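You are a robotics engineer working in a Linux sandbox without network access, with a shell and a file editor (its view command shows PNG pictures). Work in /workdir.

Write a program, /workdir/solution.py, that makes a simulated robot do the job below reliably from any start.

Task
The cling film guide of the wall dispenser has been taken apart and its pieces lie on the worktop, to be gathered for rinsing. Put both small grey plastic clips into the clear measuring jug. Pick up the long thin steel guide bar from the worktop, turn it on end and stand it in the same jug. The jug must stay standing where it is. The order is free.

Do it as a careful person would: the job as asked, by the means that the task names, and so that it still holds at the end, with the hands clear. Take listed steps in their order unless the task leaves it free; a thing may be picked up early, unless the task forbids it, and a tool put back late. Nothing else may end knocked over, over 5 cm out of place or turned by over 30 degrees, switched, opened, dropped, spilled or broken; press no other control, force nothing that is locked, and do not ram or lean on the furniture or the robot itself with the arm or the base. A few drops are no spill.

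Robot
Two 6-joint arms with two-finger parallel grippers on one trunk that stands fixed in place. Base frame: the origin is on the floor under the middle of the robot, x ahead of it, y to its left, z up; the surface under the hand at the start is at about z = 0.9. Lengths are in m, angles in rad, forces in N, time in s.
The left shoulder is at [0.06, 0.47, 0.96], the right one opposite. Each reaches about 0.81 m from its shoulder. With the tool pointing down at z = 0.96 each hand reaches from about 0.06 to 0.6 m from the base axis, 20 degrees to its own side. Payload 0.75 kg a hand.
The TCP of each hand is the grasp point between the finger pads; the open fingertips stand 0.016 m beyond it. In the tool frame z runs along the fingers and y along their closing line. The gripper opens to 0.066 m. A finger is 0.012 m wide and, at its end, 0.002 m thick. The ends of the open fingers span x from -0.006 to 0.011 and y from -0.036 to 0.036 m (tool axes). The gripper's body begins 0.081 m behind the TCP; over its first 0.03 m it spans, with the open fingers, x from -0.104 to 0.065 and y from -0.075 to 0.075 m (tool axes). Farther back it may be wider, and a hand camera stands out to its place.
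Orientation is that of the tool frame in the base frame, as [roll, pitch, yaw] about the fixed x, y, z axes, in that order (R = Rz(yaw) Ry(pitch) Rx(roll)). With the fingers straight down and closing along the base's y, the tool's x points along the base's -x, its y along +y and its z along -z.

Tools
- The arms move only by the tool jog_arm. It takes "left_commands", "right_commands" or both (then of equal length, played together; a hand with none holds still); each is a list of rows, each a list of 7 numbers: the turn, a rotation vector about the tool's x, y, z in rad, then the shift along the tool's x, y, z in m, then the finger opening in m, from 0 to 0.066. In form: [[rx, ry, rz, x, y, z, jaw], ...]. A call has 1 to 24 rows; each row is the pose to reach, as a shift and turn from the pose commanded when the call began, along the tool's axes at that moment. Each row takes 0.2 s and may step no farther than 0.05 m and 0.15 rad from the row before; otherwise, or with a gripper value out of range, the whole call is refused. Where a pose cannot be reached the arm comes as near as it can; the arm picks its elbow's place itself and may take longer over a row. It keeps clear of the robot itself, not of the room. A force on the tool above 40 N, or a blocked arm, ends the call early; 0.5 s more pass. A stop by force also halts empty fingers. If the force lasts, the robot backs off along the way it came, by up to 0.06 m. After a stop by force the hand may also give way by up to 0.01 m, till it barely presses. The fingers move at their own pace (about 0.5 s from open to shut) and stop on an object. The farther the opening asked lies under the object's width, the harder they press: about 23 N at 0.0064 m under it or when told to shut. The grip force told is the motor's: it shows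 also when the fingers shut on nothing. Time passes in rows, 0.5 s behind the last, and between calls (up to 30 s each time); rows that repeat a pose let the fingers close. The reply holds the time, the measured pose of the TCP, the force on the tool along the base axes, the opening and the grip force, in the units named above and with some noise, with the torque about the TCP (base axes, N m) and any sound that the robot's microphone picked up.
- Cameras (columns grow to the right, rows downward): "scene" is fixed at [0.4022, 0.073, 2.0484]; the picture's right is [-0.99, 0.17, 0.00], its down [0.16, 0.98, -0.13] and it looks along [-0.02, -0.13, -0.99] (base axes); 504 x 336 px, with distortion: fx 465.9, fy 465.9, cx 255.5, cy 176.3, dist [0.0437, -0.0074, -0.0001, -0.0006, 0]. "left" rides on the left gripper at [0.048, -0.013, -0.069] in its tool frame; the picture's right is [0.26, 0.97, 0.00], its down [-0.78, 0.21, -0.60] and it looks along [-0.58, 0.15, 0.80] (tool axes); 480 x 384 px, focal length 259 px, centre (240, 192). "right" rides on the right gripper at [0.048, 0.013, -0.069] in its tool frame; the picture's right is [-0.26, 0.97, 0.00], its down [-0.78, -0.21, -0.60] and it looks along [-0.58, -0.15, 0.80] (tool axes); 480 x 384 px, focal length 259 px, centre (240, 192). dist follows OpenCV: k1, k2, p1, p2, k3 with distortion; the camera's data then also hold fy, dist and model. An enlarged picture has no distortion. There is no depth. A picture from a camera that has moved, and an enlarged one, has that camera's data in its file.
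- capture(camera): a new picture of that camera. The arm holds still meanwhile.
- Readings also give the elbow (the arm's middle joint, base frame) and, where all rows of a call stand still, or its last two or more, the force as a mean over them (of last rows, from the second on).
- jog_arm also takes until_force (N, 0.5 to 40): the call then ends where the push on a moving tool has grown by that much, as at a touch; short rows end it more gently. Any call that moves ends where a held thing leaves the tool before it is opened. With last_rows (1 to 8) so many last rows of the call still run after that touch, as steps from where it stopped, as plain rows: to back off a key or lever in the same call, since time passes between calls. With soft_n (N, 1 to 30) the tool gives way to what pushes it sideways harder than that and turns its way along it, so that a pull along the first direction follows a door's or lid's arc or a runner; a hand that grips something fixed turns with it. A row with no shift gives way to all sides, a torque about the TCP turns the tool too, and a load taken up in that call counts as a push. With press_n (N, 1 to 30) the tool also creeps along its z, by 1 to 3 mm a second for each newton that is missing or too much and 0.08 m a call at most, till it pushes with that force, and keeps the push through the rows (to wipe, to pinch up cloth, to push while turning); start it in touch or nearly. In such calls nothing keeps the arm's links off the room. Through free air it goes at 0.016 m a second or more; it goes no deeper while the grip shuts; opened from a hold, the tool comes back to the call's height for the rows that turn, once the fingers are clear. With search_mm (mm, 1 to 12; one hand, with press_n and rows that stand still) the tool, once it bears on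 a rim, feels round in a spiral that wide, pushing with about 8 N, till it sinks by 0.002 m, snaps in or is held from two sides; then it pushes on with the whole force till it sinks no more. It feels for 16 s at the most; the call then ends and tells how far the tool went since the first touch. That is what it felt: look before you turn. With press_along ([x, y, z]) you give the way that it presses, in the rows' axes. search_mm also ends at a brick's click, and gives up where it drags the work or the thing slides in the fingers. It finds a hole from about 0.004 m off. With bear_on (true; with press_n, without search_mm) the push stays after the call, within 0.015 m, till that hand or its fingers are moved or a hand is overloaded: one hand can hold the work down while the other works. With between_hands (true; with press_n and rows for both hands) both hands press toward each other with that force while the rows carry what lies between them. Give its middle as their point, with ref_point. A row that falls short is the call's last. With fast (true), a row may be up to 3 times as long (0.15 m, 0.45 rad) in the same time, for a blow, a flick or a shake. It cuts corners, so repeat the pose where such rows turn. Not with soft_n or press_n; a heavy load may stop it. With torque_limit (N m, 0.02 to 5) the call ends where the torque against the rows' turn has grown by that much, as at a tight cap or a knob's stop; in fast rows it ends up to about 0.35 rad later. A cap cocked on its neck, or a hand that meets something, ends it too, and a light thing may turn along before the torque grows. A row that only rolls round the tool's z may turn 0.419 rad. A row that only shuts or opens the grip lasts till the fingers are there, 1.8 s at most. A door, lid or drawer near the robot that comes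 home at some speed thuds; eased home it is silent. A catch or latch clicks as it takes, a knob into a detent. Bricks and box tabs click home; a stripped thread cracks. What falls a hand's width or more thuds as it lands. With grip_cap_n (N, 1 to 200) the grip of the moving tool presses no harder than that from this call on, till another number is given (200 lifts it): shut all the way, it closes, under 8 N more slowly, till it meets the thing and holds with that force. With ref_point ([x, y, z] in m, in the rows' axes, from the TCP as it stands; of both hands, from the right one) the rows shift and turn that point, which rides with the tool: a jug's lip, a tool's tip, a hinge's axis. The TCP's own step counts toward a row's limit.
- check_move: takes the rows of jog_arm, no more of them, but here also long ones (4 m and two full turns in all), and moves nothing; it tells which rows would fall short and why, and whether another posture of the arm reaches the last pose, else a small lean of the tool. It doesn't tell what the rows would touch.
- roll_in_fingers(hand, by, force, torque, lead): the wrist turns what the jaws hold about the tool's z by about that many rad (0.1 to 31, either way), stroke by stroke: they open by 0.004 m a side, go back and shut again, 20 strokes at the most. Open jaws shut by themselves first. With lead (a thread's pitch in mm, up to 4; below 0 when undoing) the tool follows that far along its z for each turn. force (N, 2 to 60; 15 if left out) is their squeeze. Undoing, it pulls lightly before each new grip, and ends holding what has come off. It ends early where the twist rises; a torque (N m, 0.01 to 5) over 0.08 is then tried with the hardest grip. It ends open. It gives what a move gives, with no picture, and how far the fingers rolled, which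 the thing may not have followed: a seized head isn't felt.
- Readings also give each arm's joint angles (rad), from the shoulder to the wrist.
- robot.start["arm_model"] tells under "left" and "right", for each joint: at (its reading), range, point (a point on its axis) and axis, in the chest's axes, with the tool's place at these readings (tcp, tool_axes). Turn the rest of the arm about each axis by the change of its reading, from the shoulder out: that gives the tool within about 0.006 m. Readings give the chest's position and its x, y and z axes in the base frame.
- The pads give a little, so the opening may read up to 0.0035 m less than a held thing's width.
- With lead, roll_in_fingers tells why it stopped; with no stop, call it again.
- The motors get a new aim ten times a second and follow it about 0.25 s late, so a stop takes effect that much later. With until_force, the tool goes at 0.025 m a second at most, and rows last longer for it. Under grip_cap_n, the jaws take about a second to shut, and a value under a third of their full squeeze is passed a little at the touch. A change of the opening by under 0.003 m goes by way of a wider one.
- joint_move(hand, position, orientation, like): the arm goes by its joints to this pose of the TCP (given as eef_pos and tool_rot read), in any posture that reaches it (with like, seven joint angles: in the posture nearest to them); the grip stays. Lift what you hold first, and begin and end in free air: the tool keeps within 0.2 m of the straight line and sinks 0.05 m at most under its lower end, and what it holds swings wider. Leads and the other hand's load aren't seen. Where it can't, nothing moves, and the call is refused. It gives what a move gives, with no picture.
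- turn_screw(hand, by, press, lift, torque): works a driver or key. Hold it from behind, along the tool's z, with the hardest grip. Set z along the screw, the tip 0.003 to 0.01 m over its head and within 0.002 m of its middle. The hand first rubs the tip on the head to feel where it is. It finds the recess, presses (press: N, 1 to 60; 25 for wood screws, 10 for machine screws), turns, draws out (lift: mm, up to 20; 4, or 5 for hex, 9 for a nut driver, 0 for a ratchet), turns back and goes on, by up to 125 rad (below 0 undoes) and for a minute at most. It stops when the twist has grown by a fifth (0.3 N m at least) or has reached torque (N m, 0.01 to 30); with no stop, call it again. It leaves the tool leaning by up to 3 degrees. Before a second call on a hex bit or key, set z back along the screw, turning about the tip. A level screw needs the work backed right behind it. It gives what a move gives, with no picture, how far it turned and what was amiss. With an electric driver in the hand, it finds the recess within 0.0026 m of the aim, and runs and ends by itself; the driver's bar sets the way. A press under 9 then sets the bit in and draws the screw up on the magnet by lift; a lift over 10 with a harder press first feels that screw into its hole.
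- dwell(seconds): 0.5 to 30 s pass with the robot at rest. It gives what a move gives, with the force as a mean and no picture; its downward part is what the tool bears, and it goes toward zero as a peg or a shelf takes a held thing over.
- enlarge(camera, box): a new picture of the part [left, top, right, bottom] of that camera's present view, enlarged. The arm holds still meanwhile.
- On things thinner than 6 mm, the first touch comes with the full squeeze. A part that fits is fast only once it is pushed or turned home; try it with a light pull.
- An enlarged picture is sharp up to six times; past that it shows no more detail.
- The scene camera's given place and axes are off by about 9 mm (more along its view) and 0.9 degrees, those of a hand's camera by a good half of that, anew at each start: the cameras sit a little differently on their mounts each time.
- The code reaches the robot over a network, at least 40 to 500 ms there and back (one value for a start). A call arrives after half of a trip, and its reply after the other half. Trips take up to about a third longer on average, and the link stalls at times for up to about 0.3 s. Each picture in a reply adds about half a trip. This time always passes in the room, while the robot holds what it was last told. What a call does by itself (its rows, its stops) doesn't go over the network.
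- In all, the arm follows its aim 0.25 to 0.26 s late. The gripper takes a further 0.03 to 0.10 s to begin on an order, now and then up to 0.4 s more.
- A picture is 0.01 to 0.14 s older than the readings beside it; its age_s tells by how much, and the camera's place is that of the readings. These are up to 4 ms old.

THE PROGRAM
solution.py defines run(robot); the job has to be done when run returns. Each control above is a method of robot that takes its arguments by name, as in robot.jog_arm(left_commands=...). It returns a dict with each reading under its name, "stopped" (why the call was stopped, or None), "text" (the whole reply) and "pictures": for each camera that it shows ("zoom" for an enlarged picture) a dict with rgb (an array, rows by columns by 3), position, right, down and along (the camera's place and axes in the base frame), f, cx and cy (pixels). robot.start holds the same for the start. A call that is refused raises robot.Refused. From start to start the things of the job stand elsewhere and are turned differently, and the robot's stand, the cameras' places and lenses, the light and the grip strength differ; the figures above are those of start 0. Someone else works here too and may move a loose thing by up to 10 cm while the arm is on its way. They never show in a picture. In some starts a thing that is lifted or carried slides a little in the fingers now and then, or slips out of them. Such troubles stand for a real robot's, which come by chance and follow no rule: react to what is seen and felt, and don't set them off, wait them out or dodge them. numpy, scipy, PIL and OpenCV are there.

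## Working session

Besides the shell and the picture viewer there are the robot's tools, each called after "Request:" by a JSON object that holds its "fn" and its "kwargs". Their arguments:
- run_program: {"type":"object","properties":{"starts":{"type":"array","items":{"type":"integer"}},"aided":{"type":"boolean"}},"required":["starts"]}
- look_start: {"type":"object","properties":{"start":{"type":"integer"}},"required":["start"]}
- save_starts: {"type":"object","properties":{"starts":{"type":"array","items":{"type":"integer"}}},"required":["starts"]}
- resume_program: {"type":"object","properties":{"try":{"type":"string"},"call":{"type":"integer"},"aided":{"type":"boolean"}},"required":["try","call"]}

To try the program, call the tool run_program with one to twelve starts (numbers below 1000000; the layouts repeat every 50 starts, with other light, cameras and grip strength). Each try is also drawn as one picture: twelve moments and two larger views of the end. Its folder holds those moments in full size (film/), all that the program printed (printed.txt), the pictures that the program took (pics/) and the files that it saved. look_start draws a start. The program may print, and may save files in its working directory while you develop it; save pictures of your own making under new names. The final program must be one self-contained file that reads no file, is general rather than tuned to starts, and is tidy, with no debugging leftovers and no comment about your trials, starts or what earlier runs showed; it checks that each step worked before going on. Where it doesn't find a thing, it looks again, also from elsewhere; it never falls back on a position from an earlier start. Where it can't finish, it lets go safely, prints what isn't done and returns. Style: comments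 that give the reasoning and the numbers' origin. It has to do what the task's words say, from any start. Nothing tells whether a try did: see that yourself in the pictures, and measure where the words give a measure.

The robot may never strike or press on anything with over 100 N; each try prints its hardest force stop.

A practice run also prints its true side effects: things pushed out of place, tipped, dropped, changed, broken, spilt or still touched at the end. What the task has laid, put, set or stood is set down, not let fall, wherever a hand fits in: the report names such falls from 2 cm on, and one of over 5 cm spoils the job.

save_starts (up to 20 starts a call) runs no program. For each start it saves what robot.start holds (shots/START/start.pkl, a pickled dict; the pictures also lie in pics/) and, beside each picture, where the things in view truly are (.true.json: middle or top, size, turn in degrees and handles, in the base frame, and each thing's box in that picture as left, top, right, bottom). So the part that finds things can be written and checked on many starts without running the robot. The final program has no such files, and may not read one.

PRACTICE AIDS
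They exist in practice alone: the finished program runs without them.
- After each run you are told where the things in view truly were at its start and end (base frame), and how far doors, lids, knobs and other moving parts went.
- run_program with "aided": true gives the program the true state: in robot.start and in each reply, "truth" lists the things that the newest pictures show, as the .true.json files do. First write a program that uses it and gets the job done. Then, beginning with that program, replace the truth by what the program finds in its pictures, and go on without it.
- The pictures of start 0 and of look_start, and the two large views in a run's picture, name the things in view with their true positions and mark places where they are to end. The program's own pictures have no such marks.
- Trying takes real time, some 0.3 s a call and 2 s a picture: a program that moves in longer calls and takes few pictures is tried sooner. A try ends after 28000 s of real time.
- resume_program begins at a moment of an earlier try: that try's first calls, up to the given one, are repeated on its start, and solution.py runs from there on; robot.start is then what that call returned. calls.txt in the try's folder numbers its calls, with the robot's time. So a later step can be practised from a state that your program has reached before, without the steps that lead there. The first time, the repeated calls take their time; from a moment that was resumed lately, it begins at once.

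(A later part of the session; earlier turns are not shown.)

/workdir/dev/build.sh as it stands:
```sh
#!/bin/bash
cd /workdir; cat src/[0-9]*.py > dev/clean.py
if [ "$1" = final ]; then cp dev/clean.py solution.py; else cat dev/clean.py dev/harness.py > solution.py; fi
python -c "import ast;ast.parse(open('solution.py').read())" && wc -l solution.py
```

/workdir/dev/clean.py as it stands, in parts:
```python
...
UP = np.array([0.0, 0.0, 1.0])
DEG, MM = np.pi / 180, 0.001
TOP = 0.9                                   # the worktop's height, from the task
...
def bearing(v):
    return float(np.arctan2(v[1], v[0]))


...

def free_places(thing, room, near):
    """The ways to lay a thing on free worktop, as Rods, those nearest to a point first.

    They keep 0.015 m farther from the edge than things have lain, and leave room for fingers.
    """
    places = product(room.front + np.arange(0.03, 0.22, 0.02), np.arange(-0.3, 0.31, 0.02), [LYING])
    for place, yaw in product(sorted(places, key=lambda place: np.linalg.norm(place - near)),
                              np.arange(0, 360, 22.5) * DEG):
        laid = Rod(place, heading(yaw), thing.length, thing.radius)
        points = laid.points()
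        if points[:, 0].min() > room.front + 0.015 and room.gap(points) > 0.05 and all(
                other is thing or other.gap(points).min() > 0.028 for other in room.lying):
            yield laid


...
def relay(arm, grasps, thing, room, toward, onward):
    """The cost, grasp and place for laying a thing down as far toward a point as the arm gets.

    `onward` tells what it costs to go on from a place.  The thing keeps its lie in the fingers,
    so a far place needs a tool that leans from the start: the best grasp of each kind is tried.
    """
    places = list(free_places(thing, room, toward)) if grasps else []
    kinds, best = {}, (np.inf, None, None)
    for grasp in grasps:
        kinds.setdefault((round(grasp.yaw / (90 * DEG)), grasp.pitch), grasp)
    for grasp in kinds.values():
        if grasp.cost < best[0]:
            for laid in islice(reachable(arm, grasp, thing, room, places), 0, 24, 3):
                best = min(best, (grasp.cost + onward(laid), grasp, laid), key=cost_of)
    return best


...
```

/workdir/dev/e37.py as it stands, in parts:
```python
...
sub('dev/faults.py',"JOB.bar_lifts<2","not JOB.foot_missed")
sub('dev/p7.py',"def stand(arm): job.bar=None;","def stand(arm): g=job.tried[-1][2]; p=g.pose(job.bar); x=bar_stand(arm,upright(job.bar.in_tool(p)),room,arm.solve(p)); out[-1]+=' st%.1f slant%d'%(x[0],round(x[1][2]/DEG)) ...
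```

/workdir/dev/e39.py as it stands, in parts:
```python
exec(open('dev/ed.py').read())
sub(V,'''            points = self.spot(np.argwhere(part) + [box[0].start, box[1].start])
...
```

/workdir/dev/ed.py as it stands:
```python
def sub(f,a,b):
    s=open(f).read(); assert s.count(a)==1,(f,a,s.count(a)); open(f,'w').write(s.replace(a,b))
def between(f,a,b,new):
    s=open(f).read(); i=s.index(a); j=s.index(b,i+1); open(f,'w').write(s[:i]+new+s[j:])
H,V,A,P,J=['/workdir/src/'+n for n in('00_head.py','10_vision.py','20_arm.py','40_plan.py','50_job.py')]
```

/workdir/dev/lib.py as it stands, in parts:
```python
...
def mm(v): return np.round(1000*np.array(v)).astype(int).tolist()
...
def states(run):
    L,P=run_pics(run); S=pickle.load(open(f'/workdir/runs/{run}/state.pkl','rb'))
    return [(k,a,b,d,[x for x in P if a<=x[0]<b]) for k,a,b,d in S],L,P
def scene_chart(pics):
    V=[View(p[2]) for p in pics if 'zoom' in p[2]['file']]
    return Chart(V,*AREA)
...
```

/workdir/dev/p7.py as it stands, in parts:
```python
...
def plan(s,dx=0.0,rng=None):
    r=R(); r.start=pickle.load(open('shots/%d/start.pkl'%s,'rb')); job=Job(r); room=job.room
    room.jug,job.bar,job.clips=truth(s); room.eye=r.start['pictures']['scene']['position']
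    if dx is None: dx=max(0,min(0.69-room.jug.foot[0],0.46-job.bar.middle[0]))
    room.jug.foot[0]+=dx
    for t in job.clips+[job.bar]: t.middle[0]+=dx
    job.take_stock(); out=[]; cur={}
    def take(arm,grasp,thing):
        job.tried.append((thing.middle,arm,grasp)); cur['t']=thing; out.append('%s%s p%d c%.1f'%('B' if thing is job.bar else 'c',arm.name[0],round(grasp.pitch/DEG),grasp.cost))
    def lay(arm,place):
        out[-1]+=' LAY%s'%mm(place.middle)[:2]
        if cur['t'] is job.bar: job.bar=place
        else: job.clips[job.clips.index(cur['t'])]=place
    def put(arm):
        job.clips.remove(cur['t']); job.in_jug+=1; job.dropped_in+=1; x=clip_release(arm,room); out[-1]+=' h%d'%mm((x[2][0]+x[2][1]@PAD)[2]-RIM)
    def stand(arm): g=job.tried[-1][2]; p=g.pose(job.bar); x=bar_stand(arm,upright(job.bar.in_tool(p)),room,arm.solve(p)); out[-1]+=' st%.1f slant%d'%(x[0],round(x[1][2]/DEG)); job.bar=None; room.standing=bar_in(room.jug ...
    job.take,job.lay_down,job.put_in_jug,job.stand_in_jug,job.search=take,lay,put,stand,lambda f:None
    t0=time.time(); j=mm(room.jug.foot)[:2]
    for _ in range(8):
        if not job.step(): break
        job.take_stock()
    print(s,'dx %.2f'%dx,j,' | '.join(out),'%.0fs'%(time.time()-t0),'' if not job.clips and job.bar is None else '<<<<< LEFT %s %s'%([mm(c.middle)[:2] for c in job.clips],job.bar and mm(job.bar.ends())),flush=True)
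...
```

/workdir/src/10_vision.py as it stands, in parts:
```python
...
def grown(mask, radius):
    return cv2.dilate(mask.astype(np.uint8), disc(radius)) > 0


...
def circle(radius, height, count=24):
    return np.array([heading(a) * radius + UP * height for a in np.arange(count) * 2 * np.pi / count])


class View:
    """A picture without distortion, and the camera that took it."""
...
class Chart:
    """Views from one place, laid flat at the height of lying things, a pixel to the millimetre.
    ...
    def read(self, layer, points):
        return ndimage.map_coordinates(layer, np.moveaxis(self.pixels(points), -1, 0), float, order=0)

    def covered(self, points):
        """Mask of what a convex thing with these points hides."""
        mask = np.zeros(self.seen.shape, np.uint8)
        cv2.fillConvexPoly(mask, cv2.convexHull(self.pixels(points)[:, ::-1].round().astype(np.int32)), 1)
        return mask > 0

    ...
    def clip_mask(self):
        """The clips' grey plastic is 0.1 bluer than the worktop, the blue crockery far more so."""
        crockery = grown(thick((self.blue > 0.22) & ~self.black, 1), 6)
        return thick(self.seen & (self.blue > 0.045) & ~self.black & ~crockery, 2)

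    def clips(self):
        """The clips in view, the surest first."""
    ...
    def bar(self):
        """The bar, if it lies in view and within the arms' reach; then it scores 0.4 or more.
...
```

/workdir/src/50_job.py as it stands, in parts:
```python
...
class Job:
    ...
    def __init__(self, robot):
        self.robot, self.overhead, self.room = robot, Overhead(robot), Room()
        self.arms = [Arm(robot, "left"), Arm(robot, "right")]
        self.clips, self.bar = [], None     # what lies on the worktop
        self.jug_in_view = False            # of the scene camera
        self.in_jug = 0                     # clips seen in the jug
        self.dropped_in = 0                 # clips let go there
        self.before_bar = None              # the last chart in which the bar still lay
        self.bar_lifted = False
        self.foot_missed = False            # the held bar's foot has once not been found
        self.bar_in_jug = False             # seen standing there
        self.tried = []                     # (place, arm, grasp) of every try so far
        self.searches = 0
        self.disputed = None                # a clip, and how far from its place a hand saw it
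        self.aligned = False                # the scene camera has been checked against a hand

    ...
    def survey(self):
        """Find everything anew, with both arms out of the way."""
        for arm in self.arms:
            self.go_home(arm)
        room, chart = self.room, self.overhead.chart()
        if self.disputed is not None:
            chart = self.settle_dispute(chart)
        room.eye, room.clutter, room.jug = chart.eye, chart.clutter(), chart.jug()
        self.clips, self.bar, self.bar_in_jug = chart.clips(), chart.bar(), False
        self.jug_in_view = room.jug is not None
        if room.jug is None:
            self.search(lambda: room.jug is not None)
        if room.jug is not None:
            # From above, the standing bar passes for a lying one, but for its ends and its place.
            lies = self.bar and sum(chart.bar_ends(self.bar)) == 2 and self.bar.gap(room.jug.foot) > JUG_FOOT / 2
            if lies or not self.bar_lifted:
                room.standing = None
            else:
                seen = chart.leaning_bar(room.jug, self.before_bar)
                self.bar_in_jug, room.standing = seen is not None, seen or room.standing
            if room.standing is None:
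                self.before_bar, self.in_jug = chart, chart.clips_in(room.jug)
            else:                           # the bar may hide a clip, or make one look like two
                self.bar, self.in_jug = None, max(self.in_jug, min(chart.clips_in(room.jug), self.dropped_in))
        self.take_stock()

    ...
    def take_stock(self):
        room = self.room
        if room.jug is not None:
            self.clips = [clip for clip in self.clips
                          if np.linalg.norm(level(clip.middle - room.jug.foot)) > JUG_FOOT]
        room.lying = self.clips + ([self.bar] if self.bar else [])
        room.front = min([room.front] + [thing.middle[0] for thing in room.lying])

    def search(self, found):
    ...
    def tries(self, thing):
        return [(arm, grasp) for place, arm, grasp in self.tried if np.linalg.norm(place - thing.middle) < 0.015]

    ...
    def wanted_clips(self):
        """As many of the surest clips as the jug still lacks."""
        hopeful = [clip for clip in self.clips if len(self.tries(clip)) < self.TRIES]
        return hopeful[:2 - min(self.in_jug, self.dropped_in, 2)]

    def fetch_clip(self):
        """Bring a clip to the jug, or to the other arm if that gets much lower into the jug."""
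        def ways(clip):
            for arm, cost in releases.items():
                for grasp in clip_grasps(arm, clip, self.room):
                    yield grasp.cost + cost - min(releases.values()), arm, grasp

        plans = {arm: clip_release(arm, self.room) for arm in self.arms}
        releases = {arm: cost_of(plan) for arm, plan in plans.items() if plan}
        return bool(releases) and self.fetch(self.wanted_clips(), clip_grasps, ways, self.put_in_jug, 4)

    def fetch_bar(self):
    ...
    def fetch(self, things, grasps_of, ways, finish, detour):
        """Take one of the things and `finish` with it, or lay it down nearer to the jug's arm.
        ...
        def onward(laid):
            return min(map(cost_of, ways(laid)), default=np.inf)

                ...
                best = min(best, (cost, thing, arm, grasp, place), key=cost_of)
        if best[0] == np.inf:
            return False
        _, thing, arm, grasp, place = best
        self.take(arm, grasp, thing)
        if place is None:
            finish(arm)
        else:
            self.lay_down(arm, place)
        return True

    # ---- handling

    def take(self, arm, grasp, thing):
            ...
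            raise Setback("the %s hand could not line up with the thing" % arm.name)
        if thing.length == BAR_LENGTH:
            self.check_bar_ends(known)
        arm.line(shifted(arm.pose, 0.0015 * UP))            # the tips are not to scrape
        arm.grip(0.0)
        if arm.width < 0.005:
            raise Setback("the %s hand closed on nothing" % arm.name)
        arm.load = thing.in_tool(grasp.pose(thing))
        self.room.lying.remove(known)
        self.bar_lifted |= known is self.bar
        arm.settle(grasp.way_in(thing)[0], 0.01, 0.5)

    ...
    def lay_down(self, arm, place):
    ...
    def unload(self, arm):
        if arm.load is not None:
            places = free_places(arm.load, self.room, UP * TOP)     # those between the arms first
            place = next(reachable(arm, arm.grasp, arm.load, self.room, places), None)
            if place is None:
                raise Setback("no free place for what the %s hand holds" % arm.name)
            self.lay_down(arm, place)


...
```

View /workdir/dev/m.png

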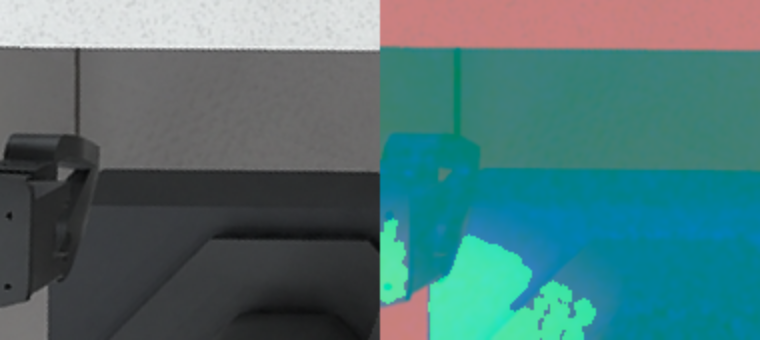

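```bash
cd /workdir && cat > dev/v28.py <<'EOF'
exec(open('dev/lib.py').read())
runs=sorted(os.path.basename(d) for d in glob.glob('runs/01[5-9]_start*'))[int(sys.argv[1])::2]
T=[];F=[]
for run in runs:
    S,L,P=states(run)
    bad=[i for i,l in enumerate(l for l in open(f'runs/{run}/notes.txt') if 'SURVEY' in l) if any(k in l for k in('156, 540','179, 553','599, -340','601, -429','690, -306','691, -306','707, -15','739, 91','743, 46','754, -10','773, -99'))]
    SV=[s for s in S if s[0]=='survey']
    for kind,sv in [('S',SV[i]) for i in sorted(set([0]+bad[:2]))]+[('h',s) for s in S if s[0]=='sight' and s[3]['thing']['length']<0.1][:6]:
        if kind=='S': ch=scene_chart(sv[4])
        else:
            n=sv[3]['thing']['middle']; ch=Chart([View(sv[4][0][2])],n-0.14,n+0.14)
        m=ch.clip_mask()
        for c in ch.clips():
            k=m&ch.covered(c.middle+circle(0.016,0.0)); a=grown(k,10)&~grown(k,4)&ch.open&~m
            if not a.any(): continue
            v=round(float(np.percentile(ch.shade[a],75)),2)
            if 0.2<c.middle[0]<0.58 and abs(c.middle[1])<0.33: T.append((v,kind))
            else: F.append((run[4:],mm(c.middle)[:2],v,round(float(np.std(ch.shade[a])),2)))
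print(sorted(T)[:8],sorted(T)[-4:],len(T)); print(F)
EOF
(python dev/v28.py 0 > /tmp/a.txt 2>&1 & python dev/v28.py 1 > /tmp/b.txt 2>&1; wait; cat /tmp/a.txt /tmp/b.txt)
```

```text
[(-0.18, 'h'), (-0.17, 'h'), (-0.15, 'h'), (-0.11, 'h'), (-0.1, 'h'), (-0.1, 'h'), (-0.08, 'h'), (-0.07, 'h')] [(0.08, 'h'), (0.1, 'h'), (0.11, 'h'), (0.14, 'S')] 150
[('start71', [179, 553], -0.01, 0.18)]
[(-0.21, 'h'), (-0.19, 'h'), (-0.15, 'h'), (-0.15, 'h'), (-0.1, 'h'), (-0.09, 'h'), (-0.08, 'h'), (-0.08, 'h')] [(0.11, 'h'), (0.11, 'h'), (0.13, 'h'), (0.14, 'S')] 158
[('start15', [156, 540], 0.01, 0.11), ('start35', [599, -340], 0.0, 0.12), ('start35', [599, -340], 0.0, 0.12), ('start50', [733, 92], -0.01, 0.17)]
```

```bash
cd /workdir && cat > dev/e40.py <<'EOF'
exec(open('dev/ed.py').read())
sub(J,'''        room.front = min([room.front] + [thing.middle[0] for thing in room.lying])
''','')
sub(J,'''            if lies or not self.bar_lifted:
''','''            if lies:
                room.front = min(room.front, self.bar.middle[0])
            if lies or not self.bar_lifted:
''')
sub(J,'''        self.room.lying.remove(known)
''','''        self.room.lying.remove(known)
        self.room.front = min(self.room.front, thing.middle[0])
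''')
sub(P,'''def free_places(thing, room, near):
    """The ways to lay a thing on free worktop, as Rods, those nearest to a point first.

    They keep 0.015 m farther from the edge than things have lain, and leave room for fingers.
    """
    places = product(room.front + np.arange(0.03, 0.22, 0.02),''','''def free_places(thing, room, front, near):
    """The ways to lay a thing on free worktop, as Rods, those nearest to a point first.

    They leave room for fingers, and keep 0.015 m behind `front`, where the edge may be: it runs
    along y to within 2 degrees.
    """
    places = product(front + np.arange(0.03, 0.22, 0.02),''')
sub(P,"points[:, 0].min() > room.front + 0.015","points[:, 0].min() > front + 0.015")
sub(P,"list(free_places(thing, room, toward)) if grasps","list(free_places(thing, room, min(room.front, thing.middle[0]), toward)) if grasps")
sub(J,'''            places = free_places(arm.load, self.room, UP * TOP)     # those between the arms first
''','''            places = free_places(arm.load, self.room, self.room.front, UP * TOP)    # between the arms first
''')
sub(J,'''        """As many of the surest clips as the jug still lacks."""
        hopeful = [clip for clip in self.clips if len(self.tries(clip)) < self.TRIES]
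        return hopeful[:2 - min(self.in_jug, self.dropped_in, 2)]
''','''        """The clips worth a try, the surest first; one that has failed twice may be no clip at all."""
        hopeful = [clip for clip in self.clips if len(self.tries(clip)) < self.TRIES]
        return sorted(hopeful, key=lambda clip: len(self.tries(clip)) // 2)
''')
sub(J,'''        return bool(releases) and self.fetch(self.wanted_clips(), clip_grasps, ways, self.put_in_jug, 4)
''','''        clips, lacking = self.wanted_clips(), 2 - min(self.in_jug, self.dropped_in)
        return any(self.fetch(some, clip_grasps, ways, self.put_in_jug, 4)
                   for some in (clips[:lacking], clips[lacking:]) if releases)
''')
sub('dev/p7.py',"job.take_stock(); out=[]; cur={}","job.take_stock(); room.front=job.bar.middle[0]; out=[]; cur={}")
sub('dev/p7.py',"cur['t']=thing;","cur['t']=thing; room.front=min(room.front,thing.middle[0]);")
EOF
python dev/e40.py && dev/build.sh && (timeout 550 python dev/p7.py "range(0,20)" 0.0 > /tmp/a.txt 2>&1 & timeout 550 python dev/p7.py "range(20,40)" 0.0 > /tmp/b.txt 2>&1; wait; cat /tmp/a.txt /tmp/b.txt | cut -c1-170)
```

```text
1641 solution.py
0 dx 0.00 [596, -76] cr p0 c0.1 h10 | cl p0 c1.1 LAY[319, -40] | cr p0 c0.1 h10 | Br p25 c0.1 st1.1 slant0 9s 
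1 dx 0.00 [489, -166] cr p0 c0.1 h-20 | cr p12 c0.4 h-20 | Br p25 c0.1 st1.1 slant0 6s 
2 dx 0.00 [589, 38] cl p0 c0.1 h15 | cl p0 c4.2 h15 | Bl p25 c0.1 st1.4 slant0 4s 
3 dx 0.00 [535, 117] cl p12 c0.5 h-10 | cr p0 c0.1 LAY[278, 0] | cr p0 c0.1 LAY[278, 0] | cl p0 c0.1 h-10 | Br p15 c0.7 st4.4 slant6 31s 
4 dx 0.00 [539, 55] cl p0 c0.0 h0 | cl p0 c0.1 h0 | Bl p25 c0.7 st1.1 slant0 5s 
5 dx 0.00 [507, -190] cr p0 c0.1 h-20 | cr p0 c0.1 h-20 | Br p25 c0.1 st1.1 slant0 7s 
6 dx 0.00 [565, -9] cr p0 c0.1 h15 | cr p0 c0.1 h15 | Br p25 c0.2 st0.9 slant0 5s 
7 dx 0.00 [542, -89] cr p0 c0.1 h0 | cl p-12 c0.4 LAY[304, -20] | cr p0 c0.0 h0 | Bl p25 c0.4 st4.6 slant6 19s 
8 dx 0.00 [553, -160] cr p0 c0.0 h-10 | cr p0 c0.1 h-10 | Br p25 c0.1 st1.0 slant0 6s 
9 dx 0.00 [516, -57] cr p0 c0.1 h5 | cl p0 c0.1 h15 | Br p25 c0.1 st1.1 slant0 6s 
10 dx 0.00 [570, -118] cr p-22 c2.4 h0 | cr p33 c5.7 h0 | Br p25 c0.1 st1.1 slant0 10s 
11 dx 0.00 [513, -45] cr p0 c0.1 h0 | cr p12 c0.5 h0 | Br p25 c0.1 st1.1 slant0 6s 
12 dx 0.00 [505, 26] cl p0 c0.1 h0 | cr p0 c0.5 h10 | Br p25 c0.7 st1.0 slant0 6s 
13 dx 0.00 [538, 47] cl p0 c0.1 h5 | cr p0 c0.1 h15 | Br p15 c0.8 st1.2 slant0 5s 
14 dx 0.00 [558, -51] cr p0 c0.1 h5 | cr p0 c0.1 h5 | Br p25 c0.1 st1.0 slant0 5s 
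15 dx 0.00 [543, -106] cr p0 c0.1 h-5 | cr p0 c0.1 h-5 | Br p15 c1.7 st1.2 slant0 6s 
16 dx 0.00 [540, -71] cr p0 c2.0 h0 | Br p25 c0.1 st1.0 slant0 4s 
17 dx 0.00 [565, 171] cl p0 c0.1 h-10 | cl p12 c1.4 h-10 | Bl p25 c0.1 st1.0 slant0 6s 
18 dx 0.00 [520, -19] cr p0 c0.1 h5 | cl p0 c0.1 h10 | Br p25 c0.1 st1.1 slant0 7s 
19 dx 0.00 [570, 1] cr p0 c0.0 h15 | cl p0 c0.0 h15 | Br p25 c0.1 st1.1 slant0 5s 
20 dx 0.00 [514, 26] cr p0 c0.0 h10 | cr p12 c0.4 h10 | Br p25 c2.7 st1.1 slant0 5s 
21 dx 0.00 [597, 0] cr p0 c0.0 h20 | cr p0 c0.1 h20 | Bl p15 c0.7 st1.4 slant0 4s 
22 dx 0.00 [560, 70] cl p0 c0.2 h5 | cr p0 c0.1 LAY[338, -40] | cl p12 c0.4 h5 | Bl p25 c2.3 st1.0 slant0 18s 
23 dx 0.00 [500, 107] cl p0 c0.1 h-10 | cl p12 c0.4 h-10 | Br p15 c3.0 st2.4 slant0 8s 
24 dx 0.00 [530, -72] cr p0 c0.0 h5 | cr p12 c1.4 h5 | Br p32 c0.6 st1.3 slant0 7s 
25 dx 0.00 [544, 21] cl p0 c0.0 h10 | cr p0 c0.2 h15 | Bl p32 c2.2 st1.1 slant0 5s 
26 dx 0.00 [580, -63] cr p0 c0.1 h10 | cr p12 c0.4 h10 | Br p25 c0.1 st1.6 slant0 5s 
27 dx 0.00 [529, -123] cr p0 c0.1 h-10 | cr p0 c0.2 h-10 | Br p25 c0.1 st1.0 slant0 6s 
28 dx 0.00 [535, 28] cl p0 c0.2 h10 | cr p0 c0.1 h15 | Bl p25 c0.1 st1.2 slant0 5s 
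29 dx 0.00 [477, -13] cl p0 c0.3 h5 | cr p0 c0.7 h0 | Br p32 c1.1 st1.4 slant0 5s 
30 dx 0.00 [594, 52] cl p0 c0.1 h15 | cl p0 c1.2 h15 | Bl p25 c0.1 st1.2 slant0 4s 
31 dx 0.00 [577, 44] cl p0 c0.1 h10 | cl p12 c0.4 h10 | Bl p25 c0.1 st1.1 slant0 4s 
32 dx 0.00 [494, 101] cl p0 c0.1 h-10 | cr p0 c0.0 h20 | Br p15 c0.8 st1.3 slant0 6s 
33 dx 0.00 [525, 50] cl p0 c0.0 h0 | cr p0 c0.1 h20 | Br p25 c0.1 st1.1 slant0 6s 
34 dx 0.00 [544, -55] cr p0 c0.0 h5 | cr p0 c0.1 h5 | Br p25 c0.1 st1.2 slant0 6s 
35 dx 0.00 [455, -58] cr p0 c0.1 h-10 | cl p-32 c2.8 h10 | Bl p25 c0.1 st1.7 slant0 6s 
36 dx 0.00 [593, -170] cr p0 c0.1 h-5 | cr p24 c4.0 h-5 | Br p25 c0.1 st1.1 slant0 5s 
37 dx 0.00 [465, -102] cr p0 c0.1 h-15 | cr p12 c1.0 h-15 | Bl p25 c2.9 st1.5 slant0 7s 
38 dx 0.00 [528, -130] cr p0 c0.1 h-10 | cr p-22 c1.4 h-10 | Br p25 c0.1 st1.1 slant0 6s 
39 dx 0.00 [676, -158] cr p-22 c1.5 h15 | cl p24 c1.5 LAY[518, 20] | cr p33 c5.2 h15 | Br p25 c0.1 st1.1 slant0 15s 
```

```bash
cd /workdir && cat > dev/p9.py <<'EOF'
src=open('dev/p7.py').read().split("if __name__")[0]; exec(src)
_relay=relay
def relay(arm,grasps,thing,room,toward,onward):
    def on(l):
        v=onward(l); print('   ',mm(l.middle)[:2],round(bearing(l.axis)/DEG),round(v,1),end=';'); return v
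    r=_relay(arm,grasps,thing,room,toward,on)
    if grasps: print('\nrelay',arm.name,mm(thing.middle),round(bearing(thing.axis)/DEG),r[0],r[2] and (mm(r[2].middle),round(bearing(r[2].axis)/DEG)))
    return r
plan(3,0.0)
EOF
python dev/p9.py | cut -c1-420
```

```text
    [278, 0] 23 0.2;    [278, 0] 90 0.1;    [278, 0] 158 0.1;    [278, 0] -90 0.1;    [278, 0] -22 0.1;    [298, 0] 112 0.4;    [298, 0] 180 0.1;    [298, 0] -90 0.3;
relay right [248, -196, 907] 0 0.15819402281127526 ([278, 0, 907], 90)
    [278, 300] 23 0.1;    [278, 300] 90 0.1;    [278, 300] 158 0.0;    [278, 300] -112 0.1;    [278, 300] -22 0.0;    [278, 280] 68 0.1;    [278, 280] 135 0.0;    [278, 280] -135 0.2;
relay left [278, 0, 907] 90 0.06836472589913331 ([278, 280, 907], 135)
    [278, 0] 23 2.3;    [278, 0] 90 0.1;    [278, 0] 158 2.2;    [278, 0] -90 0.1;    [278, 0] -22 2.2;    [298, 0] 112 3.8;    [298, 0] 180 0.1;    [298, 0] -90 2.6;
relay right [278, 0, 907] 90 0.10491365857301227 ([278, 0, 907], 90)
    [278, 300] 23 0.1;    [278, 300] 90 0.1;    [278, 300] 158 0.0;    [278, 300] -112 0.1;    [278, 300] -22 0.0;    [278, 280] 68 0.1;    [278, 280] 135 0.0;    [278, 280] -135 0.2;
relay left [278, 0, 907] 90 0.06836472589913331 ([278, 280, 907], 135)
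    [278, 0] 23 2.3;    [278, 0] 90 0.1;    [278, 0] 158 2.2;    [278, 0] -90 0.1;    [278, 0] -22 2.2;    [298, 0] 112 3.8;    [298, 0] 180 0.1;    [298, 0] -90 2.6;
relay right [278, 0, 907] 90 0.10491365857301227 ([278, 0, 907], 90)
3 dx 0.00 [535, 117] cl p12 c0.5 h-10 | cr p0 c0.1 LAY[278, 0] | cr p0 c0.1 LAY[278, 0] | cl p0 c0.1 h-10 | Br p15 c0.7 st4.4 slant6 30s 
```

```bash
cd /workdir && cat > dev/e41.py <<'EOF'
exec(open('dev/ed.py').read())
sub(J,'''            self.lay_down(arm, place)
        return True

    # ---- handling''','''            self.lay_down(arm, place)
        self.tried.pop()
        return True

    # ---- handling''')
sub(J,"# (place, arm, grasp) of every try so far","# (place, arm, grasp) of every failed try, and this one")
EOF
python dev/e41.py && dev/build.sh && python dev/p7.py "[3]" 0.0
```

```text
1642 solution.py
3 dx 0.00 [535, 117] cl p12 c0.5 h-10 | cr p0 c0.1 LAY[278, 0] | cl p0 c0.1 h-10 | Br p15 c0.7 st4.4 slant6 14s 
```

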